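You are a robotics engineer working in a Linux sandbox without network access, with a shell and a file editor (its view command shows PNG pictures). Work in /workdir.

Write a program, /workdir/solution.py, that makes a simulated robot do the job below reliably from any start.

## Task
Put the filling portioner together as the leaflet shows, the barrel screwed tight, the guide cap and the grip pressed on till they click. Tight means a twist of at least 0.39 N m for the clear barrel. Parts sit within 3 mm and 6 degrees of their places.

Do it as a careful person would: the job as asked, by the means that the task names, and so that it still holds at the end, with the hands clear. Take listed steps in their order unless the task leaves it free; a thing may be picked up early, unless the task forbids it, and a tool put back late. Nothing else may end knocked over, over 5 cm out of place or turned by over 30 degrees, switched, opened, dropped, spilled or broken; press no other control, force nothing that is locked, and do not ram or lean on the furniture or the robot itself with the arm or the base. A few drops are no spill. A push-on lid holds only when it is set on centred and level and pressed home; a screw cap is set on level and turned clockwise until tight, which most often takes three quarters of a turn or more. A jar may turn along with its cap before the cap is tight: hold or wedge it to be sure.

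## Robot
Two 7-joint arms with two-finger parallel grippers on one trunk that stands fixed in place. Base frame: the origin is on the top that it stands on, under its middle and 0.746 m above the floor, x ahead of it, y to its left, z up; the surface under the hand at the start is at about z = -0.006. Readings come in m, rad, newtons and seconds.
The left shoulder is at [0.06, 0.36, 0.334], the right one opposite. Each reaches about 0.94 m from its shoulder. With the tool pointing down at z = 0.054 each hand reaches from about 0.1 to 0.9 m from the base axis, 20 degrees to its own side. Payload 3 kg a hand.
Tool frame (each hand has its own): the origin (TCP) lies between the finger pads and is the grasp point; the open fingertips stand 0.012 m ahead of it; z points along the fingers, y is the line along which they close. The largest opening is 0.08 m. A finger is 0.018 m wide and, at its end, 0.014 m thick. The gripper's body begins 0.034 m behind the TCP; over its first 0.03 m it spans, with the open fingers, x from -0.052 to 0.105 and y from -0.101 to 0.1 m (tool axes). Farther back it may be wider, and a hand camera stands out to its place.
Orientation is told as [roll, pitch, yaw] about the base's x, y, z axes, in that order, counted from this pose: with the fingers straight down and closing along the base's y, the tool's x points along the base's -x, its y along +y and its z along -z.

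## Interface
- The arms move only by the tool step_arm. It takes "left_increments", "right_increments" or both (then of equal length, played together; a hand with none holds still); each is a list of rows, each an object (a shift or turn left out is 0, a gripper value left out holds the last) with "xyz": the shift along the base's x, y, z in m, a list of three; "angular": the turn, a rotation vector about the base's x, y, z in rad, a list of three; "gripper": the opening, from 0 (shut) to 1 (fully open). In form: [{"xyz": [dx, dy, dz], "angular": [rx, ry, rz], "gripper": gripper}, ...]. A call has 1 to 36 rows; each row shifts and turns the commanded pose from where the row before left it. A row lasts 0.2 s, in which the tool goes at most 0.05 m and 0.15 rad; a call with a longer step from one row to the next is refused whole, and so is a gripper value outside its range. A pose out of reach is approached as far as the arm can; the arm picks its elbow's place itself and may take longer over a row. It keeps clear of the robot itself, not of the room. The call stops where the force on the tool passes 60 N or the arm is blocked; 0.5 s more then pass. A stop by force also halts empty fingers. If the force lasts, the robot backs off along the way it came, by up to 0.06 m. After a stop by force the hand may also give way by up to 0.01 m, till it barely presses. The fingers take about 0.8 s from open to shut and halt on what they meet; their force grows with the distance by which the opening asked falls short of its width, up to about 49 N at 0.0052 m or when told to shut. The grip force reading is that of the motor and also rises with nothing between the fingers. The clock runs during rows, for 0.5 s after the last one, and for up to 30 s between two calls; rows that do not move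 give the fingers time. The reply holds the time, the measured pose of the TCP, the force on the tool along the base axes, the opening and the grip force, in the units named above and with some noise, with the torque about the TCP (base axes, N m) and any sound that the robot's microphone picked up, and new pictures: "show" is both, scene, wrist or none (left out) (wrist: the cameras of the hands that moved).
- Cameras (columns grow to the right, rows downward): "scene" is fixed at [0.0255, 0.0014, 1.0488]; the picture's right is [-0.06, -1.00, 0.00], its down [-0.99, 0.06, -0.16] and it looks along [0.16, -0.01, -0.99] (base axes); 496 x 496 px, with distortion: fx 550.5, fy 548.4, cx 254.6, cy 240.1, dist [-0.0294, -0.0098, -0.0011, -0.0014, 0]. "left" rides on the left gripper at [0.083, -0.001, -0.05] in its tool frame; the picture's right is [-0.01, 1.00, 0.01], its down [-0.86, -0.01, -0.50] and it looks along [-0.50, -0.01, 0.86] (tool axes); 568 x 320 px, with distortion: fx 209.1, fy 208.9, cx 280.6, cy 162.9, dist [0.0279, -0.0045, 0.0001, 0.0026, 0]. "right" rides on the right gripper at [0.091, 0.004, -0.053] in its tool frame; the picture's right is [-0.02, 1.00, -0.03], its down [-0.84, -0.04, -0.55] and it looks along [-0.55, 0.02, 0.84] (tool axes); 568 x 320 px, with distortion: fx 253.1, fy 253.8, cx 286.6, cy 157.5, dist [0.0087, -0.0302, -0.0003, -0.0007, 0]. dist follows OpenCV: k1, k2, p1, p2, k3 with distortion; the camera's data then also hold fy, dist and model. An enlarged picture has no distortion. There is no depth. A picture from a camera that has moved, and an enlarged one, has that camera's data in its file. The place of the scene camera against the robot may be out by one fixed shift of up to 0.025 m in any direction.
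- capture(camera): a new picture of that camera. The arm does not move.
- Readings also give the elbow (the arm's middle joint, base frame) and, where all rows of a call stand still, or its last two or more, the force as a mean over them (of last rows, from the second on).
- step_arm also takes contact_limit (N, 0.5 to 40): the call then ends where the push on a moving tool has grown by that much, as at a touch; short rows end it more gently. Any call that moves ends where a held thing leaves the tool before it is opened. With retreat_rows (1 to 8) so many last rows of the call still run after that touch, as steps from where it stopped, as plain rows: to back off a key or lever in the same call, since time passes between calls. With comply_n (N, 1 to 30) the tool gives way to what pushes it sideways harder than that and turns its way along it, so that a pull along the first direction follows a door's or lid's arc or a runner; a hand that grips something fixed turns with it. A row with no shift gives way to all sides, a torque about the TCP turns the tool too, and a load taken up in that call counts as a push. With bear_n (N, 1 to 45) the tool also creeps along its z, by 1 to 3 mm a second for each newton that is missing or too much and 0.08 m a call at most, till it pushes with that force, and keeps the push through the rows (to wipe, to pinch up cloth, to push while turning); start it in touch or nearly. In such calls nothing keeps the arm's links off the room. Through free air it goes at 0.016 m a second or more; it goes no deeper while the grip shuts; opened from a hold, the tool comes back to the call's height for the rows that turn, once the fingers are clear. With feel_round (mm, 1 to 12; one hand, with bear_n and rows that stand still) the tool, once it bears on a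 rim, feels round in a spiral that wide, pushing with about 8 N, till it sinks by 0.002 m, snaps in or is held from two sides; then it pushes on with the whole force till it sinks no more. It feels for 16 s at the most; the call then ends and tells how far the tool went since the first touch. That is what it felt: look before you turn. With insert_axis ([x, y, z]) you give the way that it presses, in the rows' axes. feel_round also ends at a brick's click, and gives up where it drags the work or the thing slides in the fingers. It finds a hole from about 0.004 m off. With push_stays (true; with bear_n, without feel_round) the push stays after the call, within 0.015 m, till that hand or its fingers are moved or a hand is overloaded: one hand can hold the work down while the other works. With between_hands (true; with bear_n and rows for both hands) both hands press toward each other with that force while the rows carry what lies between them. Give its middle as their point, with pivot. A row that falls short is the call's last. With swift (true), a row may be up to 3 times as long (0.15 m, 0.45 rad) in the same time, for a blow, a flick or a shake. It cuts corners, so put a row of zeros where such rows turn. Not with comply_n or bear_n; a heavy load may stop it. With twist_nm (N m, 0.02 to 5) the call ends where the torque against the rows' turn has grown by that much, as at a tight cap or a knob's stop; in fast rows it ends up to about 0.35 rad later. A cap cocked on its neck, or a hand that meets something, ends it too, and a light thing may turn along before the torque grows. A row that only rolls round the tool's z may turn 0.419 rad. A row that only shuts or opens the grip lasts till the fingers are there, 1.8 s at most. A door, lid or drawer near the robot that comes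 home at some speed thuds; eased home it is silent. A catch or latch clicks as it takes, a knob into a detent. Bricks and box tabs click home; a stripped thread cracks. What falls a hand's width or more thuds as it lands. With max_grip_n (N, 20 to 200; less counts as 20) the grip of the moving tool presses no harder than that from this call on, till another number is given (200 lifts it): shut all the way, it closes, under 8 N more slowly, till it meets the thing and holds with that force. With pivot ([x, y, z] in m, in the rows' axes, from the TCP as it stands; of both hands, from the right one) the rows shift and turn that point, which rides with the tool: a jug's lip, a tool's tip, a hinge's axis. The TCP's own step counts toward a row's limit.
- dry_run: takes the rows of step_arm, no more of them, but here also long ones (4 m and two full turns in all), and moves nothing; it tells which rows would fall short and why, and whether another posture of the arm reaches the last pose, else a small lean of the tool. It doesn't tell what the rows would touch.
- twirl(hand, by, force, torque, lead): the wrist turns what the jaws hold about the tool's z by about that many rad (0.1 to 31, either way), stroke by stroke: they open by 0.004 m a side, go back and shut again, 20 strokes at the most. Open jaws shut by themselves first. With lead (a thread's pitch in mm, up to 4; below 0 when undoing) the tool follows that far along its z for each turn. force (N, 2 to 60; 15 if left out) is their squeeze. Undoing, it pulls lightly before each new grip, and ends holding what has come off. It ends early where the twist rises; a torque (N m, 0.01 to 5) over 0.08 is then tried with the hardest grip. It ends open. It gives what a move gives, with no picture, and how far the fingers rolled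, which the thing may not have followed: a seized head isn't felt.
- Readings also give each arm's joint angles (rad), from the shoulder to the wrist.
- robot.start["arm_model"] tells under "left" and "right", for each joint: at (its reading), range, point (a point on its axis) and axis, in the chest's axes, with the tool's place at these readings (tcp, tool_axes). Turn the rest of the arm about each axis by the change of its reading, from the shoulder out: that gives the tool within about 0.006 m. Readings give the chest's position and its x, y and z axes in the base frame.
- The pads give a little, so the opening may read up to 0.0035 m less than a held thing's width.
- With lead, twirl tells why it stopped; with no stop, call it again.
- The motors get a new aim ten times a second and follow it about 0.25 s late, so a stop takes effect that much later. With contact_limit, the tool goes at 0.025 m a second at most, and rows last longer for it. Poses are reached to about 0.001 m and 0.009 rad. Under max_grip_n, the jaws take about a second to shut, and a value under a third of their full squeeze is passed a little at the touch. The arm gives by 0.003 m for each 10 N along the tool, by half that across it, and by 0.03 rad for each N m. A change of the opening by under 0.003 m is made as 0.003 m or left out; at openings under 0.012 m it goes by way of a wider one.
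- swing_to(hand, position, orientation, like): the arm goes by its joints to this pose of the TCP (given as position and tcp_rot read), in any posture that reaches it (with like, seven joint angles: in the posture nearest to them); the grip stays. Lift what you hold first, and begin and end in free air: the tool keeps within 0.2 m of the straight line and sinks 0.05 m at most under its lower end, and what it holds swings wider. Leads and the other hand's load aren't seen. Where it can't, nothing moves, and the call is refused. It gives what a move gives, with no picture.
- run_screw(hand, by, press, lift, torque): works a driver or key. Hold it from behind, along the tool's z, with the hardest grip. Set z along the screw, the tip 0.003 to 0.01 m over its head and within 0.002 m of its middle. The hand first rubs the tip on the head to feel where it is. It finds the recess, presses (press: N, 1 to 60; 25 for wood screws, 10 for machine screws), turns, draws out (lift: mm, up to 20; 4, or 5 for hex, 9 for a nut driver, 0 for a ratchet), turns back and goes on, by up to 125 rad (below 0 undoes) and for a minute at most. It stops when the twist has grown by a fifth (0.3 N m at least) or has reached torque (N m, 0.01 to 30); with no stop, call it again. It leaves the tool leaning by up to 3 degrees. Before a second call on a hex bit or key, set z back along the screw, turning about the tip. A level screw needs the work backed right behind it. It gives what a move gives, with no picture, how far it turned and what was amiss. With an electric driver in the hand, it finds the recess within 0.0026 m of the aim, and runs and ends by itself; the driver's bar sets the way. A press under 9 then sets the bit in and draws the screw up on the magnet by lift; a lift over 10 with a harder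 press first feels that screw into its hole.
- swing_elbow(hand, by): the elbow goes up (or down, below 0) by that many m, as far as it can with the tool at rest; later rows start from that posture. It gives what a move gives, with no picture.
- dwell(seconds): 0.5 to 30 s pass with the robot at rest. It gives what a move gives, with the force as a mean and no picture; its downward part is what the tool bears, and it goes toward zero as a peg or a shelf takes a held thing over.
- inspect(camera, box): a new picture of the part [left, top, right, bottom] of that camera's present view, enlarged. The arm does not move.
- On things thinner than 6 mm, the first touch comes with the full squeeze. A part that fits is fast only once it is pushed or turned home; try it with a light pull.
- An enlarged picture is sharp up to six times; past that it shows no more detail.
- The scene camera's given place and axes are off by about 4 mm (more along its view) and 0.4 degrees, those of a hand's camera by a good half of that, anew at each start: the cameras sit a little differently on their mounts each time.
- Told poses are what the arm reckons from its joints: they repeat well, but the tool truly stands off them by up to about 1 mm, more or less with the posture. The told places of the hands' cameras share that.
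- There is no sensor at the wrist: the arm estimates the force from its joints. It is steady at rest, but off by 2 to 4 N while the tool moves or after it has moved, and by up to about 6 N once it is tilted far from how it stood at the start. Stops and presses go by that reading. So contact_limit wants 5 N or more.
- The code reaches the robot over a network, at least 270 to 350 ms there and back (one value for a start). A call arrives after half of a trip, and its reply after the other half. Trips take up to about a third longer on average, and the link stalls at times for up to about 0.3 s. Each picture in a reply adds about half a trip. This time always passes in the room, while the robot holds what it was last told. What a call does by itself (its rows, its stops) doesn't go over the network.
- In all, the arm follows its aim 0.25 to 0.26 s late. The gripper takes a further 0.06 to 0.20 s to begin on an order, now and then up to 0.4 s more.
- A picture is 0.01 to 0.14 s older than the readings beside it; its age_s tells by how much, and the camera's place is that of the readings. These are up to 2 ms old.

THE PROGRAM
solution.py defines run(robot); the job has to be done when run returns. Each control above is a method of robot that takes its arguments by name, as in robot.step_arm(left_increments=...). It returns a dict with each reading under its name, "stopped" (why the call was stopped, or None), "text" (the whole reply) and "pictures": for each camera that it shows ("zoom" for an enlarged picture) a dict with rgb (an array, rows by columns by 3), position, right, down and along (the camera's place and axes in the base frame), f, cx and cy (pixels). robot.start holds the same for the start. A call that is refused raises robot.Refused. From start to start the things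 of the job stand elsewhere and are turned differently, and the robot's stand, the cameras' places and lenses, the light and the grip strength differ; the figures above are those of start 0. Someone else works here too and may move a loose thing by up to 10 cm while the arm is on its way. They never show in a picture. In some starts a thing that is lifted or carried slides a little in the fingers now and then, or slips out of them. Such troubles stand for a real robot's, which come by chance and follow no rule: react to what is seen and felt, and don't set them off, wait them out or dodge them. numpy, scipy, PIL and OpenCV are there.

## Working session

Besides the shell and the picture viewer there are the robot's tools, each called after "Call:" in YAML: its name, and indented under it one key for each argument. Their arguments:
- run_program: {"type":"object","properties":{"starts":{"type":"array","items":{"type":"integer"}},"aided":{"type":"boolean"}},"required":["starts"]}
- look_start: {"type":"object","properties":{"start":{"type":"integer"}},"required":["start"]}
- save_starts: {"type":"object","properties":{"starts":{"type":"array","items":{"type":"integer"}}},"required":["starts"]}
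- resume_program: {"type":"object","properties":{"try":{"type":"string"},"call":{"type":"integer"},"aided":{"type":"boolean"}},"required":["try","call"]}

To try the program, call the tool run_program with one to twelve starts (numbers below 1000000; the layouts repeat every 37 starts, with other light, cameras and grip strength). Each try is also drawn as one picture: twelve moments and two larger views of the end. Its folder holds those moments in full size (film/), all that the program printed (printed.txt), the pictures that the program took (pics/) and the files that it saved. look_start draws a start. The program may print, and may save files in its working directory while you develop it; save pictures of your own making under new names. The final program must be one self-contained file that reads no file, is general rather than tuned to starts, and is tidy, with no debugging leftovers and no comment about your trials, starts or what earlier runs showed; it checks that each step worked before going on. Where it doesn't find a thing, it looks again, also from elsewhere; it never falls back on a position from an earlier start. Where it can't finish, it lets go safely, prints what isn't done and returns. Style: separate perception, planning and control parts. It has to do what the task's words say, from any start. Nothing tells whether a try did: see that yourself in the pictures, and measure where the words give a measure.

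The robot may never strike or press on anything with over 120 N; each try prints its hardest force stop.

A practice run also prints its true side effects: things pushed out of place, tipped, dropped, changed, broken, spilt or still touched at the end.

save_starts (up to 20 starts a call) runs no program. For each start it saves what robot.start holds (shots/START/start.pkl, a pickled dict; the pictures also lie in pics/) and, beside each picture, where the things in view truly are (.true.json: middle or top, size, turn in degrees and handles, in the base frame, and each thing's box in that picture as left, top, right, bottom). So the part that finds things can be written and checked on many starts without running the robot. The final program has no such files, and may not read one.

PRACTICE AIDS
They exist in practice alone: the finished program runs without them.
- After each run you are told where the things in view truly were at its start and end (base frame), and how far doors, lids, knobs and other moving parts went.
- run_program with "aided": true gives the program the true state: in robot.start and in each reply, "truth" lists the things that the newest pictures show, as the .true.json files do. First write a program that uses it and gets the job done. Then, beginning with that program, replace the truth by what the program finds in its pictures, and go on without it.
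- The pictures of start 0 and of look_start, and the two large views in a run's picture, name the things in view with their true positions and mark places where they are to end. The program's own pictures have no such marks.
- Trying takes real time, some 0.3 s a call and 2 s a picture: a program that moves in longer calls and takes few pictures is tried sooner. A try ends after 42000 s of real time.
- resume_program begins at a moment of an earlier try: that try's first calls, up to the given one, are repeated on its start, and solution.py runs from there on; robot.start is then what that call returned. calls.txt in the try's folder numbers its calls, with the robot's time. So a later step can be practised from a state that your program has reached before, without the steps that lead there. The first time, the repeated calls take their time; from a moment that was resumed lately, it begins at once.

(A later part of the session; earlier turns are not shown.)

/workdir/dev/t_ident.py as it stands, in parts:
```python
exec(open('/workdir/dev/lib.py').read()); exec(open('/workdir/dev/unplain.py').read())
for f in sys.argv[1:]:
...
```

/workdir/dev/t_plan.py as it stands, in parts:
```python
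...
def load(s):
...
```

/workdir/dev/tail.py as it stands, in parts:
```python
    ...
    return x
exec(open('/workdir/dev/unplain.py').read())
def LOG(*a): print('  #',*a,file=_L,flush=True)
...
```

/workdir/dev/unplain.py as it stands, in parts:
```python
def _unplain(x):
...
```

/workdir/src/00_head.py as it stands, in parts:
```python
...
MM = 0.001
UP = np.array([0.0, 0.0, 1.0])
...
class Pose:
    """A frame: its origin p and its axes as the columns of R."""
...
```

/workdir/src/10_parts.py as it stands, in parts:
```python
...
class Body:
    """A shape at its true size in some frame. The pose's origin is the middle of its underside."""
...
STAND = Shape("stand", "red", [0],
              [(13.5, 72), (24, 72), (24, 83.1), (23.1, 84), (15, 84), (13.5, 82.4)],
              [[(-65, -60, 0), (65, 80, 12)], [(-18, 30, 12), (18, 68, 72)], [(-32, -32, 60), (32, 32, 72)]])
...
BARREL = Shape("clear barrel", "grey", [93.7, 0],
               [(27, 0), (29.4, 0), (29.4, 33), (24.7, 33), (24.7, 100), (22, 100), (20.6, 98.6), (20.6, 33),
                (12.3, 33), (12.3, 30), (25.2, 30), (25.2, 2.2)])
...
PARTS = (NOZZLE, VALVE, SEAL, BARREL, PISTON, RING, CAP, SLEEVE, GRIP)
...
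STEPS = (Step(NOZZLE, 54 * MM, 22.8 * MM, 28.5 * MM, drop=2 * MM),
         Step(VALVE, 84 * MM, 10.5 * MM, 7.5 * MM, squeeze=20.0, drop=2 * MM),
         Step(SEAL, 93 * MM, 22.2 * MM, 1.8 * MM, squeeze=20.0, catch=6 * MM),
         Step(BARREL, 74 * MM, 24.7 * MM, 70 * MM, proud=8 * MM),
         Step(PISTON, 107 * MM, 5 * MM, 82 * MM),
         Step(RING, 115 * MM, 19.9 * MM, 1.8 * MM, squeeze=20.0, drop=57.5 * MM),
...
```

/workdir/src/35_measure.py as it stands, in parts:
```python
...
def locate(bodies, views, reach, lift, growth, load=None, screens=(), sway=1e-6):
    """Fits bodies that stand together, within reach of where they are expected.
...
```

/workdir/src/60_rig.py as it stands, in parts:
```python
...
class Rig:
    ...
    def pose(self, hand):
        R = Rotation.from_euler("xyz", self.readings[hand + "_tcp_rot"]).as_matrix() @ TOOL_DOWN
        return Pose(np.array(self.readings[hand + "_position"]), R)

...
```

View /workdir/tmp/a.png

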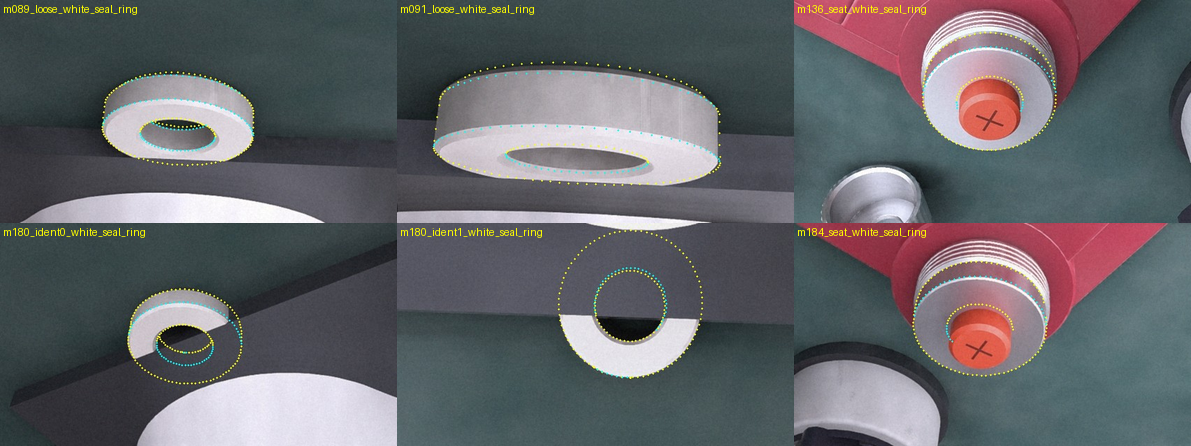

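```bash
cd /workdir && cat src/20_see.py; cat dev/build.py; sed -n 1,40p dev/lib.py
```

```text
# ======================================================================================
# Perception: pictures, and fitting the part models to their edges
# ======================================================================================

@dataclass(frozen=True)
class View:
    """A picture without distortion. The camera's axes are right, down, along."""
    rgb: np.ndarray
    f: float
    centre: np.ndarray
    camera: Pose
    tool: Pose = None
    gap: float = 0.0

    @staticmethod
    def of(picture):
        rgb, f, cx, cy = picture["rgb"], picture["f"], picture["cx"], picture["cy"]
        if "dist" in picture:
            lens = np.array([[f, 0, cx], [0, picture["fy"], cy], [0, 0, 1]])
            plain = np.array([[f, 0, cx], [0, f, cy], [0, 0, 1]])
            maps = cv2.initUndistortRectifyMap(lens, np.array(picture["dist"], float), None, plain,
                                               rgb.shape[1::-1], cv2.CV_32FC1)
            rgb = cv2.remap(np.maximum(rgb, 1), *maps, cv2.INTER_LINEAR)
        axes = Rotation.from_matrix(np.c_[picture["right"], picture["down"], picture["along"]])
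        return View(rgb, f, np.array([cx, cy]), Pose(np.array(picture["position"], float), axes.as_matrix()))

    def project(self, points):
        local = (points - self.camera.p) @ self.camera.R
        return self.centre + self.f * local[..., :2] / np.maximum(local[..., 2:], 1e-4)

    def shows(self, pixels, border=0):
        return np.all((pixels >= border) & (pixels <= np.array(self.rgb.shape[1::-1]) - 1 - border), -1)

    def on_level(self, pixels, height):
        """Where the rays of these pixels meet a level plane."""
        flat = (np.asarray(pixels, float) - self.centre) / self.f
        rays = np.concatenate([flat, np.ones_like(flat[..., :1])], -1) @ self.camera.R.T
        return self.camera.p + rays * (height - self.camera.p[2]) / np.minimum(rays[..., 2:], -1e-3)

    def behind_fingers(self, points):
        hidden = np.zeros(len(points), bool)
        if self.tool is None:
            return hidden
        to_tool = self.tool.inverse()
        start = to_tool.outward(points)
        way = to_tool.outward(self.camera.p) - start + 1e-9
        for corners in finger_boxes(self.gap):
            t = (corners[:, None] - start) / way
            enter, leave = t.min(0).max(1), t.max(0).min(1)
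            hidden |= (enter < leave) & (leave > 0)
        return hidden


def visible_edges(view, bodies, screens=()):
    """For each body: the edge points in sight (own frame), their normals in the picture, their weights."""
    found = []
    for body in bodies:
        points, tangents, weights = body.shape.edges(body.inward(view.camera.p))
        world = body.outward(points)
        keep = view.shows(view.project(world), 3) & ~view.behind_fingers(world)
        for screen in (*bodies, *screens):
            keep[keep] = ~screen.shape.hides(screen.inward(world[keep]), screen.inward(view.camera.p))
        points, tangents = points[keep], tangents[keep]
        way = unit(view.project(body.outward(points + 1e-4 * tangents)) - view.project(world[keep]))
        found.append((points, way[:, ::-1] * [1, -1], weights[keep]))
    return found


@dataclass(frozen=True)
class Fit:
    """Fitted values, the share of the outline found in the worst picture, and edge points found less those missed."""
    values: np.ndarray
    support: float
    evidence: float


class EdgeFitter:
    """Adjusts some values till the edges of the modelled bodies lie on the edges in the pictures.

    scenes(values) gives, for each picture, (view, bodies to fit, bodies that only hide them).
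    spread is how far each value is expected to lie from its first guess.
    """

    CONTRAST = 3.0
    DIRECTIONS = 8

    def __init__(self, scenes, guess, spread):
        self.scenes, self.spread = scenes, np.array(spread, float)
        self.guess = self.values = np.array(guess, float)
        self.slopes = []
        for view, _, _ in scenes(self.guess):
            smooth = cv2.GaussianBlur(150 * np.log(view.rgb.astype(np.float32) + 60), (0, 0), 0.9)
            self.slopes.append([cv2.Sobel(smooth, -1, dx, 1 - dx, scale=1 / 8) for dx in (1, 0)])

    def _strength(self, power):
        return power / (power + self.CONTRAST ** 2)

    def _linearise(self):
        """Per picture: pixels of the edge points, their change with the values, normals, weights, pixels per metre."""
        def pixels(scene, edges):
            return np.concatenate([scene[0].project(b.outward(e[0])) for b, e in zip(scene[1], edges)])

        steps = 1e-3 * self.spread
        moved = [self.scenes(self.values + step) for step in np.diag(steps)]
        for k, scene in enumerate(self.scenes(self.values)):
            edges = visible_edges(*scene)
            at = pixels(scene, edges)
            change = np.stack([pixels(m[k], edges) - at for m in moved], -1) / steps
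            normals, weights = (np.concatenate([e[i] for e in edges]) for i in (1, 2))
            yield at, change, normals, weights, scene[0].f / np.linalg.norm(scene[1][-1].middle - scene[0].camera.p)

    def search(self, reach, counts):
        """Tries a grid over the first few values and keeps the point where most edges are met."""
        axes = [np.linspace(-r, r, n) for r, n in zip(reach, counts)]
        grid = np.array(list(itertools.product(*axes)))
        score, total = np.zeros(len(grid)), 1e-6
        for (gx, gy), (at, change, normals, weights, density) in zip(self.slopes, self._linearise()):
            size = 2 * int(0.6 * density * (axes[0][1] - axes[0][0])) + 3
            maps = []
            for angle in np.arange(self.DIRECTIONS) * np.pi / self.DIRECTIONS:
                c, s = np.cos(angle), np.sin(angle)
                power = np.sum((gx * c + gy * s) ** 2 - 4 * (gy * c - gx * s) ** 2, -1)
                strength = self._strength(np.maximum(power, 0) / 3).astype(np.float32)
                maps.append(np.pad(cv2.blur(cv2.dilate(strength, np.ones((size, size))), (size, size)), 1))
            which = np.round(np.arctan2(normals[:, 1], normals[:, 0]) / np.pi * self.DIRECTIONS).astype(int)
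            for i, weight in enumerate(weights):
                u, v = np.round(at[i, :, None] + change[i, :, :len(reach)] @ grid.T + 1).astype(int)
                met = maps[which[i] % self.DIRECTIONS]
                score += weight * met[v.clip(0, met.shape[0] - 1), u.clip(0, met.shape[1] - 1)]
                total += weight
        best = grid[np.argmax(score / total - 0.03 * np.sum((grid / reach) ** 2, 1))]
        self.values = self.values + np.pad(best, (0, len(self.values) - len(best)))
        return self

    def _match(self, slopes, at, normals, width):
        """How far along its normal each point has an edge, and how sure that is."""
        offsets = np.arange(-int(3 * width) - 2, int(3 * width) + 3)
        where = (at[:, None] + offsets[:, None] * normals[:, None]).astype(np.float32)
        gx, gy = (cv2.remap(g, where, None, cv2.INTER_LINEAR) for g in slopes)
        slope = np.linalg.norm(gx * normals[:, None, :1] + gy * normals[:, None, 1:], axis=-1)
        before, here, after = slope[:, :-2], slope[:, 1:-1], slope[:, 2:]
        peak = (here >= before) & (here > after)
        offset = offsets[1:-1] + peak * (after - before) / np.maximum(2 * (2 * here - before - after), 1e-6)
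        pull = peak * self._strength(here ** 2) ** 2 * np.exp(-0.5 * (offset / width) ** 2)
        total = pull.sum(1) + 1e-9
        return (pull * offset).sum(1) / total, total / (total + 0.15)

    def refine(self, widths=(1.0, 0.7, 0.5, 0.35, 0.25, 0.15, 0.1)):
        """Pulls the points to the edges near them, within a band (mm) that narrows step by step."""
        for width in widths:
            normal = np.diag(self.spread ** -2.0)
            pull = normal @ (self.guess - self.values)
            found, evidence = [], 0.0
            for slopes, (at, change, normals, weights, density) in zip(self.slopes, self._linearise()):
                if np.sum(weights == 1) < 12:
                    continue
                band = max(width * MM * density, 0.8)
                offset, sure = self._match(slopes, at, normals, band)
                J = np.einsum("nk,nkp->np", normals, change)
                weighted = J.T * weights * sure / (2.0 * band) ** 2
                normal, pull = normal + weighted @ J, pull + weighted @ offset
                found.append(sure[weights == 1] > 0.5)
                evidence += weights @ (2 * sure - 1)
            self.values = self.values + np.linalg.solve(normal, pull)
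        supports = [(sum(hits) + 30 * np.concatenate(found).mean()) / (len(hits) + 30) for hits in found]
        return Fit(self.values, min(supports, default=0.0), evidence)

# usage: build.py [-r RUN CALL] [-e file]
import sys,glob
a=sys.argv[1:]; s=''.join(open(f).read() for f in sorted(glob.glob('/workdir/src/*.py')))
s+='\nRESUME=%r\nEXPERIMENT=None\n'%((a[a.index('-r')+1],int(a[a.index('-r')+2])) if '-r' in a else None,)
s+=open('/workdir/dev/tail.py').read()
if '-e' in a: s+=open(a[a.index('-e')+1]).read()
compile(s,'s','exec'); open('/workdir/solution.py','w').write(s)
import glob,pickle,json,time,sys
for _f in sorted(glob.glob('/workdir/src/*.py')): exec(compile(open(_f).read(),_f,'exec'))
from PIL import Image
np.set_printoptions(precision=3,suppress=True,linewidth=200)
def loadview(f):
    p=pickle.load(open(f,'rb')); v=View.of(p)
    if 'tcp' in p: v=replace(v,tool=Pose(p['tcp'],p['R']),gap=p['gap'])
    return v,p
def overlay(view,bodies,screens=(),k=2,crop=True,size=None):
    im=cv2.resize(np.ascontiguousarray(view.rgb),None,fx=k,fy=k,interpolation=cv2.INTER_CUBIC); al=[]
    for b,(pts,n,w) in zip(bodies,visible_edges(view,bodies,screens)):
        uv=(view.project(b.outward(pts))+0.5)*k-0.5; al.append(uv)
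        for (u,v),ww in zip(uv,w): cv2.circle(im,(int(round(u)),int(round(v))),1,(255,255,0) if ww==1 else (0,255,255),-1)
    al=np.concatenate(al)
    if crop and len(al):
        c=(al.min(0)+al.max(0))/2; r=(al.max(0)-al.min(0)).max()/2+10
        im=cv2.getRectSubPix(im,(int(2*r),int(2*r)),tuple(float(round(x)) for x in c))
    if size: im=cv2.resize(im,(size,size),interpolation=cv2.INTER_AREA)
    return im
def sheet(ims,cols,out='/workdir/tmp/a.png'):
    h=max(i.shape[0] for i in ims);w=max(i.shape[1] for i in ims);rows=-(-len(ims)//cols)
    G=np.zeros((rows*h,cols*w,3),np.uint8)
    for k,i in enumerate(ims): G[k//cols*h:k//cols*h+i.shape[0],k%cols*w:k%cols*w+i.shape[1]]=i
    Image.fromarray(G).save(out)
DEBUG=[]
RUNS=[f'/workdir/runs/007_start{s}' for s in range(12)]+[f'/workdir/runs/016_start{s}' for s in (13,14,17,19,24,31,32,35)]
def survey(r): return [loadview(f'{r}/v_{h}{k}.pkl')[0] for h in HANDS for k in range(5)], json.load(open(r+'/truth.json'))
def tname(s): return 'portioner stand' if s is STAND else s.name
```

```bash
cd /workdir && cat src/60_rig.py; sed -n 1,125p src/45_space.py
```

```text
# ======================================================================================
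# Control
# ======================================================================================

class Trouble(Exception):
    """A step that didn't work out."""


class Rig:
    """The robot's controls and its latest readings."""

    GIVE = 0.3 * MM

    def __init__(self, robot):
        self.robot, self.readings, self.snaps = robot, robot.start, 0
        start = robot.start
        chest = Pose(np.array(start["chest position"]), np.array(start["chest axes"]).T)
        self.arms, self.lenses, self.mounts, self.aims = {}, {}, {}, {}
        self.camera_offsets = {hand: np.zeros(3) for hand in HANDS}
        for hand in HANDS:
            model = start["arm_model"][hand]
            self.arms[hand] = Arm(model, chest)
            self.aims[hand] = self.arms[hand].pose(model["at"])
            self.lenses[hand] = View.of(start["pictures"][hand])
            self.mounts[hand] = self.aims[hand].inverse() @ self.lenses[hand].camera

    def pose(self, hand):
        R = Rotation.from_euler("xyz", self.readings[hand + "_tcp_rot"]).as_matrix() @ TOOL_DOWN
        return Pose(np.array(self.readings[hand + "_position"]), R)

    def posture(self, hand):
        return np.array(self.readings[hand + "_joint angles"])

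    def gap(self, hand):
        return self.readings[hand + "_finger_gap"]

    def squeeze(self, hand):
        return self.readings[hand + "_gripper_force"]

    def force(self, hand):
        return np.array(self.readings[hand + "_ft_force"])

    def push(self, hand):
        """The force with which the tool presses down."""
        return self.force(hand)[2]

    def twist(self, hand):
        """The torque that resists a clockwise turn of the tool."""
        return self.readings[hand + "_torque"][2]

    def _listen(self, reply):
        self.snaps += sum(line.startswith("heard") and "snap" in line for line in reply["text"].splitlines())
        return reply

    def _view(self, hand, picture):
        view = View.of(picture)
        tool = view.camera @ self.mounts[hand].inverse()
        return replace(view, camera=view.camera.shifted(tool.R @ self.camera_offsets[hand]), tool=tool, gap=self.gap(hand))

    def look(self, hand):
        return self._view(hand, self._listen(self.robot.capture(camera=hand))["pictures"][hand])

    def look_closely(self, hand, points, margin):
        """An enlarged picture of some points with a margin (m) round them."""
        view = replace(self.lenses[hand], camera=self.pose(hand) @ self.mounts[hand])
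        size = np.array(view.rgb.shape[1::-1])
        border = margin * view.f / np.linalg.norm(points - view.camera.p, axis=1).min()
        pixels = view.project(points).clip(0, size)
        half = np.minimum(np.maximum(np.ptp(pixels, 0) / 2 + border, 24), size / 2)
        middle = np.clip((pixels.min(0) + pixels.max(0)) / 2, half, size - half)
        box = [int(round(edge)) for edge in (*(middle - half), *(middle + half))]
        return self._view(hand, self._listen(self.robot.inspect(camera=hand, box=box))["pictures"]["zoom"])

    def _rows(self, hand, rows, **options):
        self.readings = self._listen(self.robot.step_arm(**{hand + "_increments": rows}, **options))

    def move(self, hand, pose, stride=0.025, swivel=0.12, **options):
        """Goes straight to a pose. True if the tool got there without a stop."""
        shift = pose.p - self.aims[hand].p
        rotation = Rotation.from_matrix(pose.R @ self.aims[hand].R.T).as_rotvec()
        count = int(np.clip(np.ceil(max(np.linalg.norm(shift) / stride, np.linalg.norm(rotation) / swivel)), 1, 36))
        self._rows(hand, [{"xyz": (shift / count).tolist(), "angular": (rotation / count).tolist()}] * count, **options)
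        reached = self.pose(hand)
        there = np.linalg.norm(reached.p - pose.p) < 2 * MM and np.trace(reached.R.T @ pose.R) > 2.999
        if self.readings["stopped"] or "out of reach" in self.readings["text"]:
            self.aims[hand] = reached
            return there and not self.readings["stopped"]
        if "bear_n" in options:
            self.aims[hand] = pose.shifted((reached.p[2] - pose.p[2] - self.GIVE * self.push(hand)) * UP)
            return True
        self.aims[hand] = pose if there or self.push(hand) > 8 else reached
        return there

    def ease(self, hand):
        """Takes the push off the tool and leaves its twist."""
        self.move(hand, self.aims[hand].shifted(self.GIVE * self.push(hand) * UP), stride=3 * MM)

    def wait(self):
        self.readings = self._listen(self.robot.dwell(seconds=1.0))

    def set_gap(self, hand, gap, squeeze=200.0):
        self._rows(hand, [{"gripper": float(np.clip(gap / 0.08, 0, 1))}], max_grip_n=squeeze)

    def swing(self, hand, start, end):
        """Goes along the straight way in joint space, in pieces that swing_to takes as they are."""
        arm = self.arms[hand]
        track = np.array([arm.pose(posture).p for posture in np.linspace(start, end, 9)])
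        plain = (np.linalg.norm(track - np.linspace(track[0], track[-1], 9), axis=1).max() < 0.15
                 and track[:, 2].min() > min(track[0, 2], track[-1, 2]) - 0.03)
        if plain and self._swing_to(hand, end):
            return
        if abs(end - start).max() > 0.25:
            self.swing(hand, start, (start + end) / 2)
            self.swing(hand, (start + end) / 2, end)
        elif not self.move(hand, arm.pose(end)):
            raise Trouble(f"the {hand} arm can't go on its way")

    def _swing_to(self, hand, posture):
        pose = self.arms[hand].pose(posture)
        angles = Rotation.from_matrix(pose.R @ TOOL_DOWN).as_euler("xyz")
        try:
            self.readings = self._listen(self.robot.swing_to(
                hand=hand, position=pose.p.tolist(), orientation=angles.tolist(), like=posture.tolist()))
        except self.robot.Refused:
            return False
        self.aims[hand] = self.pose(hand) if self.readings["stopped"] else pose
        if self.readings["stopped"]:
            raise Trouble(f"the {hand} arm stopped on its way")
        return True


# ======================================================================================
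# Planning: free space and routes
# ======================================================================================

PARKED = np.array([0.0, -0.5, 0.0, 1.6, 0.0, 2.0, 0.0])

# Balls (x, y, z, radius in mm) round the right arm's base and links, from its shoulder with all joints at zero.
BASE_BALLS = [(0, 0, -300, 88), (0, 0, -240, 82), (-70, 0, -290, 90)]
LINK_BALLS = [[(0, -80, 0, 60), (0, -30, 0, 60), (0, 0, -70, 60), (0, 0, -120, 62), (0, 0, -170, 62)],
              [(0, 30, 0, 60), (0, 80, 0, 60), (0, 20, 65, 60), (0, 0, 120, 60), (0, 0, 170, 60)],
              [(0, 0, 216, 60), (20, 15, 260, 55), (80, 60, 316, 55), (80, 20, 316, 55)],
              [(2, 0, 411, 60), (82, -20, 316, 55), (82, -60, 316, 55), (25, -20, 365, 55)],
              [(0, 55, 700, 60), (0, 75, 700, 60), (0, 0, 480, 60), (0, 35, 525, 55), (0, 65, 570, 42), (0, 90, 630, 40)],
              [(0, 0, 700, 52), (-80, 0, 710, 52), (-80, 0, 665, 54)],
              [(-88, 0, 770, 50), (-88, -60, 787, 32), (-88, 45, 787, 25)]]
# Balls in the tool frame: round the hand's back, its body and its camera, and round its palm.
HAND_BALLS = [(-34, 0, -70, 24), *((0, y, -84, 33) for y in range(-72, 73, 36)),
              (58, 0, -90, 18), (86, -8, -72, 23), (86, 8, -72, 23)]
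PALM_BALLS = [(0, y, -57, 24) for y in range(-81, 82, 27)]
POLE_BALLS = [(-6, 0, 0, 38), (-8, 0, 40, 40), (-28, 0, 85, 38)] + [(-60, 0, z, 35) for z in range(130, 1100, 40)]


def balls(rows):
    return np.array(rows, float) * MM


def points_as_balls(points):
    return np.c_[points, np.zeros(len(points))]


class Figure:
    """The balls that cover one arm, its hand and what that holds."""

    def __init__(self, arm, gap, load=None):
        mirror = [1, -np.sign(arm.shoulder[1]), 1, 1]
        self.arm = arm
        self.base = balls(BASE_BALLS) * mirror + np.r_[arm.shoulder, 0]
        links = [balls(rows) * mirror + np.r_[arm.shoulder, 0] for rows in LINK_BALLS]
        jaws = [box_corners(box) for box in finger_boxes(gap)]
        if load is not None:
            jaws += [load.outward(piece[::2]) for piece in load.shape.pieces]
        jaws = np.r_[balls(PALM_BALLS), points_as_balls(np.unique(np.concatenate(jaws).round(3), axis=0))]
        self.on_tool = np.r_[balls(HAND_BALLS), jaws]
        links[6] = np.r_[links[6], np.c_[arm.tool.outward(self.on_tool[:, :3]), self.on_tool[:, 3]]]
        self.link = np.repeat(np.arange(7), [len(rows) for rows in links])
        self.at_zero, self.radii = np.concatenate(links)[:, :3], np.concatenate(links)[:, 3]
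        self.jaw_count = len(jaws)

    def centres(self, postures):
        R, t = self.arm.links(postures)
        return np.einsum("nbij,bj->nbi", R[:, self.link], self.at_zero) + t[:, self.link]

    def standing(self, posture):
        """All the balls that have some size, at one posture."""
        return np.r_[self.base, np.c_[self.centres([posture])[0], self.radii][self.radii > 0]]


class Space:
    """Tells how much room one arm has. The jaws and their load may touch the bodies named as work.

    The robot keeps some way from itself. Other things may at worst be brushed.
    """

    KEPT, KEPT_FOLDED, BRUSH = 19 * MM, 35 * MM, 3 * MM

    def __init__(self, figure, other_arm, surroundings, bodies, work=()):
        self.figure, self.arm, self.surroundings, self.bodies, self.work = figure, figure.arm, surroundings, bodies, work
        self.fixed = np.r_[other_arm, balls(POLE_BALLS)]
        self.own = np.r_[figure.base, [np.r_[self.arm.shoulder - drop * UP, 0.065] for drop in (0.07, 0.12, 0.17)]]

    @staticmethod
    def _to_balls(centres, others):
        return (cdist(centres.reshape(-1, 3), others[:, :3]) - others[:, 3]).min(1).reshape(centres.shape[:2])

    def _gaps(self, centres, radii):
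        """For each row of balls, ending with the tool's: the room to the table and the room to all else."""
        tool = np.s_[:, -len(self.figure.on_tool):]
        room = np.minimum(self.surroundings.to_walls(centres), self.surroundings.to_clutter(centres))
        for body in (*self.bodies, *self.work):
            near = np.linalg.norm(centres - body.middle, axis=-1) < 0.17 + radii
            if any(body is piece for piece in self.work):
                near[:, -self.figure.jaw_count:] = False
            if near.any():
                room[near] = np.minimum(room[near], body.distance(centres[near]))
        to_robot = self._to_balls(centres, self.fixed)
        to_robot[tool] = np.minimum(to_robot[tool], self._to_balls(centres[tool], self.own))
        room = np.minimum(room + self.BRUSH, to_robot - self.KEPT) - 1.1 * radii
        floor = np.where(on_plate(centres[..., 0], centres[..., 1]), PLATE_TOP, self.surroundings.level)
        return np.min(centres[..., 2] - floor - 1.15 * radii, 1), room.min(1)

    def tool_room(self, poses):
        on_tool = self.figure.on_tool
        return self._gaps(np.array([pose.outward(on_tool[:, :3]) for pose in poses]), on_tool[:, 3])

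    def room(self, postures):
        centres, radii, link = self.figure.centres(postures), self.figure.radii, self.figure.link
        to_table, to_rest = self._gaps(centres, radii)
        upper, lower = link < 3, (link > 4) & (radii > 0)
        apart = np.linalg.norm(centres[:, upper, None] - centres[:, None, lower], axis=-1)
        return to_table, np.minimum(to_rest, np.min(apart - radii[upper, None] - radii[lower], (1, 2)) - self.KEPT_FOLDED)


class Router:
    """Finds a way between two postures that keeps some room to everything; near its ends less will do."""

    def __init__(self, space, start, goal, room):
        self.space, self.ends, self.room = space, np.array([start, goal]), room
        self.room_at_ends = np.minimum(*space.room(self.ends))

    def _advance(self, start, end):
        """The farthest posture that is freely reached on the straight way in joint space."""
        rough = self.space.figure.centres(np.linspace(start, end, 5))
        length = np.linalg.norm(np.diff(rough, axis=0), axis=-1).max(1).sum()
        way = np.linspace(start, end, int(length / 0.02) + 2)
        for first in range(1, len(way), 12):
            part = way[first:first + 12]
            wanted = np.minimum(np.min(self.room_at_ends + 0.04 * cdist(part, self.ends), 1) - 3 * MM, self.room)
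            tight = np.minimum(*self.space.room(part)) < wanted
            if tight.any():
                return way[max(first + tight.argmax() - 2, 0)]
        return end

    def _grow(self, ways, aim):
        way = min(ways, key=lambda way: np.linalg.norm(way[-1] - aim))
```

```bash
cd /workdir && cat dev/unplain.py; cat > dev/t_absent.py <<'E'
exec(open('/workdir/dev/lib.py').read()); exec(open('/workdir/dev/unplain.py').read())
import collections
res=collections.defaultdict(list)
def gain(view,found,fit,screens,reach):
    bare=locate(screens,[view],reach,3*MM,1e-6)[1]
    cov=locate(screens,[view],reach,3*MM,1e-6,screens=[found]*(found.shape is not BARREL))[1]
    return (fit.evidence+max(cov.evidence,0)-max(bare.evidence,0))/max(fit.evidence,1)
fs=sorted(glob.glob('/workdir/runs/03[3-9]*/m*_seat_*.pkl')+glob.glob('/workdir/runs/04*/m*_seat_*.pkl'))
for f in fs[int(sys.argv[1])::2]:
    v,found,screens,T=_unplain(pickle.load(open(f,'rb'))); b=found[-1]; t=T.get(b.shape.name)
    if not t: continue
    there=np.linalg.norm(b.middle-t['centre'])<0.012
    (b2,),fit=locate([b],[v],3*MM,3*MM,1e-6,screens=screens,sway=0.1)
    if fit.support>0.5: res[b.shape.name,bool(there)].append((round(gain(v,b2,fit,screens,12*MM),2),round(fit.support,2),f[14:32]))
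    k=PARTS.index(b.shape)
    if there and k<8 and fit.support>0.6:
        n=Body(PARTS[k+1],Pose(b.pose.p+(STEPS[k+1].seat+STEPS[k+1].proud-STEPS[k].seat)*b.scale*UP,np.eye(3)),b.scale)
        sc=[s for s in [*screens,b] if s.shape is not BARREL and (s.shape is STAND and k==0 or s.shape is not STAND and PARTS.index(s.shape)>=k-1)]
        (n2,),fit=locate([n],[v],12*MM,3*MM,1e-6,screens=sc,sway=0.1)
        if fit.support>0.5 and n2.top>n.top-4.5*MM: res[n.shape.name,'fake'].append((round(gain(v,n2,fit,sc,12*MM),2),round(fit.support,2),f[14:32]))
for k in sorted(res,key=str):
    r=sorted(res[k]); print(k,len(r),*[('%.2f/%.2f %s'%x) for x in (r[:2] if k[1] is True else r[-3:])],'maxsup %.2f'%max(x[1] for x in r))
E
export OMP_NUM_THREADS=1; (python3 dev/t_absent.py 0 > tmp/o0 2>&1 &  python3 dev/t_absent.py 1 > tmp/o1 2>&1; wait); cat tmp/o0; echo; cat tmp/o1
```

```text
def _unplain(x):
    if isinstance(x,tuple) and x and isinstance(x[0],str) and x[0][0]=='$':
        if x[0]=='$shape': return [s for s in (STAND,*PARTS) if s.name==x[1]][0]
        if x[0]=='$dict': return {_unplain(k):_unplain(v) for k,v in x[1]}
        if x[0]=='$seq': return {'list':list,'set':set}[x[1]](_unplain(v) for v in x[2])
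        o=object.__new__(globals()[x[1]]); o.__dict__.update(_unplain(x[2]))
        if x[1]=='Surroundings': o.field=o._distance_field()
        return o
    return x
('black guide cap', 'fake') 2 -33.17/0.62 040_start106/m368_ 1.00/0.64 034_start91/m681_s maxsup 0.64
('black guide cap', True) 24 1.31/0.89 034_start33/m268_s 1.38/0.97 034_start30/m282_s maxsup 0.99
('blue piston ring', 'fake') 6 -9.86/0.64 038_start83/m215_s -1.34/0.79 034_start93/m222_s -0.09/0.76 040_start28/m390_s maxsup 0.79
('blue piston ring', True) 24 0.57/0.90 040_start98/m468_s 0.58/0.85 034_start81/m284_s maxsup 1.00
('brass portion sleeve', True) 13 1.14/0.80 034_start87/m388_s 1.20/0.91 034_start80/m303_s maxsup 0.91
('clear barrel', True) 26 1.00/0.73 039_start28/m215_s 1.00/0.74 038_start22/m254_s maxsup 0.94
('piston', True) 11 1.00/0.62 034_start76/m241_s 1.00/0.75 038_start22/m322_s maxsup 0.92
('red piston grip', True) 24 1.46/0.97 038_start83/m330_s 1.47/0.95 034_start83/m352_s maxsup 1.00
('red valve', True) 15 1.37/1.00 034_start25/m086_s 1.42/1.00 034_start30/m087_s maxsup 1.00
('steel nozzle', False) 1 -3.07/0.72 040_start75/m125_s maxsup 0.72
('steel nozzle', True) 12 1.16/0.93 033_start8/m116_se 1.16/0.95 034_start80/m065_s maxsup 1.00
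('white seal ring', 'fake') 2 0.55/0.77 034_start93/m087_s 0.74/0.74 033_start36/m083_s maxsup 0.77
('white seal ring', False) 1 0.37/0.78 040_start106/m184_ maxsup 0.78
('white seal ring', True) 13 1.00/0.75 034_start25/m131_s 1.17/0.96 033_start8/m157_se maxsup 1.00

('black guide cap', 'fake') 2 -106.32/0.53 033_start26/m299_s -6.48/0.59 034_start33/m249_s maxsup 0.59
('black guide cap', True) 24 1.30/0.94 033_start22/m347_s 1.33/0.95 034_start25/m318_s maxsup 0.99
('blue piston ring', 'fake') 10 -1.76/0.75 034_start80/m220_s -0.65/0.69 039_start28/m234_s -0.39/0.73 034_start87/m291_s maxsup 0.75
('blue piston ring', True) 24 0.23/0.74 039_start29/m369_s 0.50/0.91 040_start75/m403_s maxsup 0.94
('brass portion sleeve', True) 11 1.21/0.87 034_start76/m328_s 1.33/0.82 040_start75/m474_s maxsup 0.89
('clear barrel', True) 25 1.00/0.71 040_start28/m285_s 1.00/0.74 034_start25/m177_s maxsup 0.95
('piston', True) 13 0.98/0.91 040_start106/m344_ 1.00/0.69 034_start25/m242_s maxsup 0.91
('red piston grip', 'fake') 1 -51.08/0.52 034_start93/m304_s maxsup 0.52
('red piston grip', True) 23 1.14/0.98 040_start106/m457_ 1.55/1.00 040_start75/m510_s maxsup 1.00
('red valve', True) 12 1.46/1.00 038_start28/m166_s 1.54/1.00 040_start98/m089_s maxsup 1.00
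('steel nozzle', True) 15 1.29/0.94 034_start76/m064_s 1.29/0.94 034_start93/m064_s maxsup 1.00
('white seal ring', False) 1 -1.20/0.62 040_start106/m136_ maxsup 0.62
('white seal ring', True) 14 0.67/0.98 034_start25/m110_s 0.82/0.99 034_start81/m107_s maxsup 0.99
```

```bash
cd /workdir && cat > dev/t_absent.py <<'E'
exec(open('/workdir/dev/lib.py').read()); exec(open('/workdir/dev/unplain.py').read())
import collections
res=collections.defaultdict(list)
def stack(ref,upto):
    k=PARTS.index(ref.shape); p=ref.pose.p-STEPS[k].seat*ref.scale*UP
    return [Body(STAND,Pose(p,np.eye(3)),ref.scale)]+[Body(s.shape,Pose(p+(s.seat+s.proud*(i==upto))*ref.scale*UP,np.eye(3)),ref.scale) for i,s in enumerate(STEPS[:upto+1])]
def gain(view,st):
    under=[b for b in st[:-1] if b.shape is not BARREL][-3:] if len(st)<6 else st[5:-1][-2:]
    a=locate(under+st[-1:],[view],12*MM,3*MM,1e-6)[1]; b=locate(under,[view],12*MM,3*MM,1e-6)[1]
    return round(a.evidence-b.evidence),round(a.evidence),round(a.support,2),round(b.support,2)
fs=sorted(glob.glob('/workdir/runs/03[0-9]*/m*_seat_*.pkl')+glob.glob('/workdir/runs/04*/m*_seat_*.pkl'))
for f in fs[int(sys.argv[1])::2]:
    if not any(n in f for n in('nozzle','valve','ring','seat_piston')): continue
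    v,found,screens,T=_unplain(pickle.load(open(f,'rb'))); b=found[-1]; t=T.get(b.shape.name)
    if not t: continue
    there=np.linalg.norm(b.middle-t['centre'])<0.012; k=PARTS.index(b.shape)
    ref=screens[-1] if screens[-1].shape is not STAND else b
    if k!=4: res[b.shape.name,bool(there)].append((*gain(v,stack(ref,k)),f[14:32]))
    if there and k in(0,1,4): res[PARTS[k+1].name,'fake'].append((*gain(v,stack(b,k+1)),f[14:32]))
for k in sorted(res,key=str):
    r=sorted(res[k]); print(k,len(r),*[x for x in (r[:3] if k[1] is True else r[-3:])],'median',r[len(r)//2][0])
E
export OMP_NUM_THREADS=1; (python3 dev/t_absent.py 0 > tmp/o0 2>&1 &  python3 dev/t_absent.py 1 > tmp/o1 2>&1; wait); cat tmp/o0; echo; cat tmp/o1; sed -n 1,135p src/30_survey.py
```

```text
('blue piston ring', 'fake') 14 (-37, -8, np.float64(0.66), np.float64(0.68), '039_start29/m338_s') (-37, 54, np.float64(0.82), np.float64(0.91), '032_start8/m448_se') (-24, 66, np.float64(0.73), np.float64(0.77), '033_start8/m268_se') median -56
('blue piston ring', True) 27 (-74, -19, np.float64(0.61), np.float64(0.81), '034_start87/m331_s') (-23, 13, np.float64(0.67), np.float64(0.75), '040_start29/m291_s') (-20, 51, np.float64(0.74), np.float64(0.89), '039_start29/m369_s') median 28
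('red valve', 'fake') 19 (-101, -22, np.float64(0.59), np.float64(0.79), '040_start74/m065_s') (-101, -20, np.float64(0.58), np.float64(0.82), '032_start36/m062_s') (-93, -30, np.float64(0.56), np.float64(0.74), '039_start29/m068_s') median -114
('red valve', True) 21 (33, 58, np.float64(0.82), np.float64(0.76), '038_start28/m166_s') (53, 72, np.float64(0.79), np.float64(0.7), '030_start28/m074_s') (64, 70, np.float64(0.77), np.float64(0.73), '032_start8/m201_se') median 81
('steel nozzle', True) 19 (100, 67, np.float64(0.81), np.float64(0.61), '034_start93/m064_s') (116, 63, np.float64(0.74), np.float64(0.53), '039_start29/m068_s') (116, 78, np.float64(0.79), np.float64(0.61), '040_start74/m065_s') median 147
('white seal ring', 'fake') 21 (-94, 1, np.float64(0.61), np.float64(0.84), '030_start36/m072_s') (-91, -17, np.float64(0.62), np.float64(0.78), '034_start29/m087_s') (-53, 20, np.float64(0.64), np.float64(0.81), '030_start29/m137_s') median -124
('white seal ring', False) 1 (-167, -56, np.float64(0.46), np.float64(0.77), '040_start106/m136_') median -167
('white seal ring', True) 18 (-30, -68, np.float64(0.5), np.float64(0.53), '032_start36/m104_s') (-8, 50, np.float64(0.64), np.float64(0.74), '034_start25/m110_s') (26, 33, np.float64(0.64), np.float64(0.65), '033_start36/m103_s') median 119

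('blue piston ring', 'fake') 13 (-39, 39, np.float64(0.75), np.float64(0.79), '034_start91/m450_s') (-28, -8, np.float64(0.66), np.float64(0.64), '034_start76/m241_s') (-28, 71, np.float64(0.75), np.float64(0.77), '033_start36/m222_s') median -61
('blue piston ring', True) 26 (-36, -33, np.float64(0.61), np.float64(0.64), '039_start28/m256_s') (-14, 40, np.float64(0.71), np.float64(0.83), '039_start29/m357_s') (-10, 54, np.float64(0.73), np.float64(0.84), '040_start28/m424_s') median 49
('red valve', 'fake') 22 (-100, -55, np.float64(0.5), np.float64(0.68), '034_start29/m068_s') (-80, -15, np.float64(0.55), np.float64(0.69), '033_start26/m117_s') (-79, -23, np.float64(0.58), np.float64(0.73), '032_start8/m182_se') median -111
('red valve', True) 20 (23, 56, np.float64(0.73), np.float64(0.79), '040_start106/m083_') (54, 61, np.float64(0.8), np.float64(0.72), '034_start81/m084_s') (56, 76, np.float64(0.83), np.float64(0.79), '030_start22/m074_s') median 77
('steel nozzle', False) 1 (-66, 28, np.float64(0.66), np.float64(0.81), '040_start75/m125_s') median -66
('steel nozzle', True) 22 (88, 45, np.float64(0.68), np.float64(0.53), '034_start29/m068_s') (91, 54, np.float64(0.74), np.float64(0.56), '040_start29/m068_s') (93, 62, np.float64(0.75), np.float64(0.59), '033_start8/m116_se') median 135
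('white seal ring', 'fake') 20 (-107, -11, np.float64(0.62), np.float64(0.91), '034_start30/m087_s') (-98, -35, np.float64(0.54), np.float64(0.76), '034_start81/m084_s') (-85, -31, np.float64(0.52), np.float64(0.69), '040_start106/m083_') median -133
('white seal ring', False) 1 (-152, -44, np.float64(0.51), np.float64(0.75), '040_start106/m184_') median -152
('white seal ring', True) 18 (-1, 18, np.float64(0.62), np.float64(0.68), '033_start22/m169_s') (32, 48, np.float64(0.68), np.float64(0.62), '039_start28/m110_s') (40, 16, np.float64(0.65), np.float64(0.53), '032_start8/m223_se') median 133


# ======================================================================================
# Perception: finding the things on the table
# ======================================================================================

FAINT, CLEAR = 0.45, 0.6
PLATE_TOP = 1 * MM


class Overview:
    """A wide picture of the table with its pixels sorted by colour.

    Colours are measured against the table's green and the fingers' light grey, so a colour cast drops out.
    """

    def __init__(self, view):
        self.view = view
        fingers = [view.tool.outward(box_corners(corners)) for corners in finger_boxes(view.gap)]
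        self.blind = self.draw(fingers, grow=2) | ndimage.binary_dilation(view.rgb.max(-1) == 0, iterations=2)
        red, green, blue = np.log(cv2.GaussianBlur(view.rgb.astype(np.float32), (0, 0), 0.6) + 8).transpose(2, 0, 1)
        hue = np.dstack([green - red, green - blue])
        x, y, _ = view.on_level(np.dstack(np.indices(red.shape)[::-1]), 0.0).transpose(2, 0, 1)
        below = (abs(x - 0.3) < 0.25) & (abs(y - view.camera.p[1]) < 0.3) & ~self.blind
        below &= hue[..., 0] > np.percentile(hue[below, 0], 85) - 0.1
        tint = hue - np.median(hue[below], 0)
        greenish = (abs(tint[..., 0] - 0.03) < 0.12) & (abs(tint[..., 1]) < 0.08) & ~self.blind
        cloth = cv2.medianBlur(np.uint8(np.where(greenish[..., None], view.rgb, np.median(view.rgb[below], 0))), 71)
        light = green - np.log(cloth[..., 1] + 8.0)
        self.table = greenish & (light - 3 * tint[..., 0] < 0.42)
        contrast = np.linalg.norm(view.rgb - cloth.astype(np.float32), axis=-1)
        solid = ~self.table & ~self.blind & (contrast > 0.4 * cv2.dilate(contrast, np.ones((5, 5))))
        solid |= ndimage.binary_erosion(~self.table & ~self.blind, iterations=3)
        hue = hue - self._finger_hue(hue)
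        masks = {"red": hue[..., 0] < -0.42,
                 "blue": (tint[..., 1] < -0.16) & (tint[..., 0] > 0.0),
                 "yellow": (hue[..., 1] > 0.16) & (abs(hue[..., 0] + 0.17) < 0.25)}
        self.masks = {colour: self._without_holes(mask & solid) for colour, mask in masks.items()}
        plain = ~np.any(list(self.masks.values()), 0)
        masks = {"white": light > 0.3, "black": light < 0.4, "grey": True}
        self.masks.update({colour: plain & self._without_holes(mask & solid & plain) for colour, mask in masks.items()})
        self.things = self._without_holes(solid)

    def _finger_hue(self, hue):
        flank = [(9.5 * MM, side * (self.view.gap / 2 + y * MM), z * MM)
                 for side in (1, -1) for y, z in ((12, 0), (13, -9), (14.5, -12), (16, -15))]
        pixels = self.view.project(self.view.tool.outward(flank))
        u, v = np.round(pixels[self.view.shows(pixels)]).astype(int).T
        return np.median(hue[v, u], 0)

    def _without_holes(self, mask):
        """Fills the gaps that are no larger than a part's bore."""
        _, labels, stats, _ = cv2.connectedComponentsWithStats(np.uint8(~mask), connectivity=4)
        return mask | (stats[:, cv2.CC_STAT_AREA] < (0.05 * self.view.f / self.view.camera.p[2]) ** 2)[labels]

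    def draw(self, pieces, grow=0):
        """The pixels that some convex pieces cover."""
        canvas = np.zeros(self.view.rgb.shape[:2], np.uint8)
        for piece in pieces:
            hull = cv2.convexHull(np.int32(np.round(self.view.project(piece).clip(-2000, 2000))))
            cv2.fillConvexPoly(canvas, hull, 1)
        return cv2.dilate(canvas, np.ones((2 * grow + 1,) * 2)) > 0

    def patches(self, colour):
        """The middle (in pixels) and the area of each patch of a colour. Steel and white are hard to tell apart."""
        found = [cv2.connectedComponentsWithStats(np.uint8(self.masks[name]), connectivity=4)[2:]
                 for name in (("grey", "white") if colour in ("grey", "white") else (colour,))]
        return (np.concatenate([middles[1:] for _, middles in found]),
                np.concatenate([stats[1:, cv2.CC_STAT_AREA] for stats, _ in found]))

    def likeness(self, body):
        """How well the body's silhouette covers a patch of its colour, 0 to 1; None if it is out of sight."""
        outlines = [self.view.project(body.outward(piece)) for piece in body.shape.pieces]
        pixels = np.concatenate(outlines)
        if not self.view.shows(pixels).all():
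            return None
        rim = 2 + int(0.1 * np.ptp(pixels, 0).min())
        low = np.maximum(pixels.min(0).astype(int) - rim, 0)
        high = pixels.max(0).astype(int) + rim + 2
        window = np.s_[low[1]:high[1], low[0]:high[0]]
        seen = np.maximum(self.masks[body.shape.colour][window], 0.6 * self.things[window])
        fine = np.zeros(np.multiply(seen.shape, 4), np.float32)
        for outline in outlines:
            cv2.fillConvexPoly(fine, cv2.convexHull(np.int32(4 * (outline - low + 0.5))), 1.0)
        drawn = cv2.resize(fine, seen.shape[::-1], interpolation=cv2.INTER_AREA)
        if np.sum(drawn * self.blind[window]) > 0.1 * drawn.sum():
            return None
        beside = cv2.dilate(drawn, np.ones((2 * rim + 1,) * 2)) - drawn
        return np.sum(drawn * seen) / (drawn.sum() + np.sum(beside * seen))


def likeness(body, overviews):
    """The likeness over the pictures that show the body best; a lone picture counts for less."""
    scores = sorted((s for s in (o.likeness(body) for o in overviews) if s is not None), reverse=True)
    scores = scores[:max(2, round(0.75 * len(scores)))]
    return sum(scores) / (len(scores) + 0.15)


def climb(score, values, steps, shares):
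    """Improves a score by stepping one value at a time, each round with the next share of the steps."""
    values, best = np.array(values, float), score(values)
    for share in shares:
        for step in share * np.diag(steps)[np.nonzero(steps)]:
            for way in (step, -step):
                while (tried := score(values + way)) > best:
                    values, best = values + way, tried
    return best, values


def on_plate(x, y, margin=0.0):
    """Whether places lie on the plate that an arm stands on."""
    return (x < 0.155 + margin) & (abs(abs(y) - 0.36) < 0.097 + margin)


def under_robot(x, y):
    """Whether places lie under an arm's base or the foot of the camera pole."""
    return (np.hypot(np.maximum(x - 0.06, 0), abs(y) - 0.36) < 0.08) | (np.hypot(np.maximum(x, 0), y) < 0.05)


def sightings(shape, tilt, overviews, level, scale):
    """The places where some picture has a patch that could be this part, resting at this tilt."""
    places = []
    for overview in overviews:
        view = overview.view
        body = resting(shape, view.camera.p, level, scale, tilt)
        area = overview.draw([body.outward(piece) for piece in shape.pieces]).sum()
        middles, areas = overview.patches(shape.colour)
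        for place in view.on_level(middles[(areas > 0.35 * area) & (areas < 2.6 * area)], body.on_axis(shape.bulk)[2]):
            if not -0.2 < place[0] < 0.9 or abs(place[1]) > 1.2 or under_robot(*place[:2]):
                continue
            near = [group for group in places if np.linalg.norm(group[0] - place) < 0.7 * shape.radius]
            near[0].append(place) if near else places.append([place])
    return [np.median(group, 0) for group in places]
```

```bash
cd /workdir && python3 - <<'E'
s=open('dev/t_absent.py').read()
s=s.replace("under=[b for b in st[:-1] if b.shape is not BARREL][-3:] if len(st)<6 else st[5:-1][-2:]","under=[b for b in st[:-1][-N:] if b.shape is not BARREL]")
s=s.replace("fs[int(sys.argv[1])::2]","fs").replace("import collections","import collections; N=int(sys.argv[1])")
s=s.replace("    if not any(n in f for n in('nozzle','valve','ring','seat_piston')): continue\n","")
s=s.replace("if k!=4: ","").replace("there and k in(0,1,4)","there and k<8").replace(",round(a.support,2),round(b.support,2)","")
open('dev/t_absent.py','w').write(s)
E
export OMP_NUM_THREADS=1; (python3 dev/t_absent.py 2 > tmp/o0 2>&1 &  python3 dev/t_absent.py 3 > tmp/o1 2>&1; wait); sed "s/, '0[^)]*)/)/g" tmp/o0; echo; sed "s/, '0[^)]*)/)/g" tmp/o1
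```

```text
('black guide cap', 'fake') 53 (-57, -23) (-54, -28) (-24, 74) median -164
('black guide cap', True) 51 (145, 70) (149, 59) (153, 63) median 238
('blue piston ring', 'fake') 27 (-28, -8) (-28, 71) (-24, 66) median -61
('blue piston ring', True) 53 (-74, -19) (-36, -33) (-23, 13) median 37
('brass portion sleeve', 'fake') 51 (-88, -16) (-86, -46) (-85, -1) median -123
('brass portion sleeve', True) 25 (-126, -82) (-80, -46) (-27, 4) median 21
('clear barrel', 'fake') 36 (-132, -109) (-130, -67) (-127, -76) median -183
('clear barrel', False) 2 (-27, -172) (2, -70) median 2
('clear barrel', True) 61 (102, 47) (105, 59) (123, 78) median 182
('piston', 'fake') 61 (-114, -175) (-103, -154) (-93, -191) median -154
('piston', True) 27 (47, 46) (55, 52) (61, 55) median 85
('red piston grip', 'fake') 25 (-25, -56) (-24, 4) (18, -65) median -73
('red piston grip', True) 48 (109, 48) (116, 35) (116, 50) median 187
('red valve', 'fake') 41 (-93, -30) (-80, -15) (-79, -23) median -111
('red valve', True) 41 (23, 56) (33, 58) (53, 72) median 79
('steel nozzle', False) 1 (-66, 28) median -66
('steel nozzle', True) 41 (88, 45) (91, 54) (93, 62) median 141
('white seal ring', 'fake') 41 (-90, -11) (-69, 26) (-59, -2) median -124
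('white seal ring', False) 2 (-155, -38) (-86, 16) median -86
('white seal ring', True) 36 (-52, 17) (16, 68) (23, 23) median 108

('black guide cap', 'fake') 53 (-57, -23) (-54, -28) (-24, 74) median -164
('black guide cap', True) 51 (145, 70) (149, 59) (153, 63) median 238
('blue piston ring', 'fake') 27 (-30, -29) (-30, 20) (-22, 25) median -64
('blue piston ring', True) 53 (-67, -105) (-25, 14) (-20, -34) median 54
('brass portion sleeve', 'fake') 51 (-89, -9) (-79, 22) (-77, -47) median -120
('brass portion sleeve', True) 25 (-118, -62) (-43, 4) (-33, -2) median 54
('clear barrel', 'fake') 36 (-126, -76) (-113, -67) (-98, -89) median -188
('clear barrel', False) 2 (17, -172) (76, -70) median 76
('clear barrel', True) 61 (153, 141) (162, 130) (163, 47) median 219
('piston', 'fake') 61 (-91, -154) (-85, -132) (-80, -191) median -136
('piston', True) 27 (66, 36) (80, 46) (84, 1) median 101
('red piston grip', 'fake') 25 (-25, -56) (-24, 4) (18, -65) median -73
('red piston grip', True) 48 (109, 48) (116, 35) (116, 50) median 187
('red valve', 'fake') 41 (-93, -30) (-80, -15) (-79, -23) median -111
('red valve', True) 41 (23, 56) (33, 58) (53, 72) median 79
('steel nozzle', False) 1 (-66, 28) median -66
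('steel nozzle', True) 41 (88, 45) (91, 54) (93, 62) median 141
('white seal ring', 'fake') 41 (-91, -17) (-85, -31) (-53, 20) median -129
('white seal ring', False) 2 (-167, -56) (-152, -44) median -152
('white seal ring', True) 36 (-30, -68) (-8, 50) (-1, 18) median 119
```

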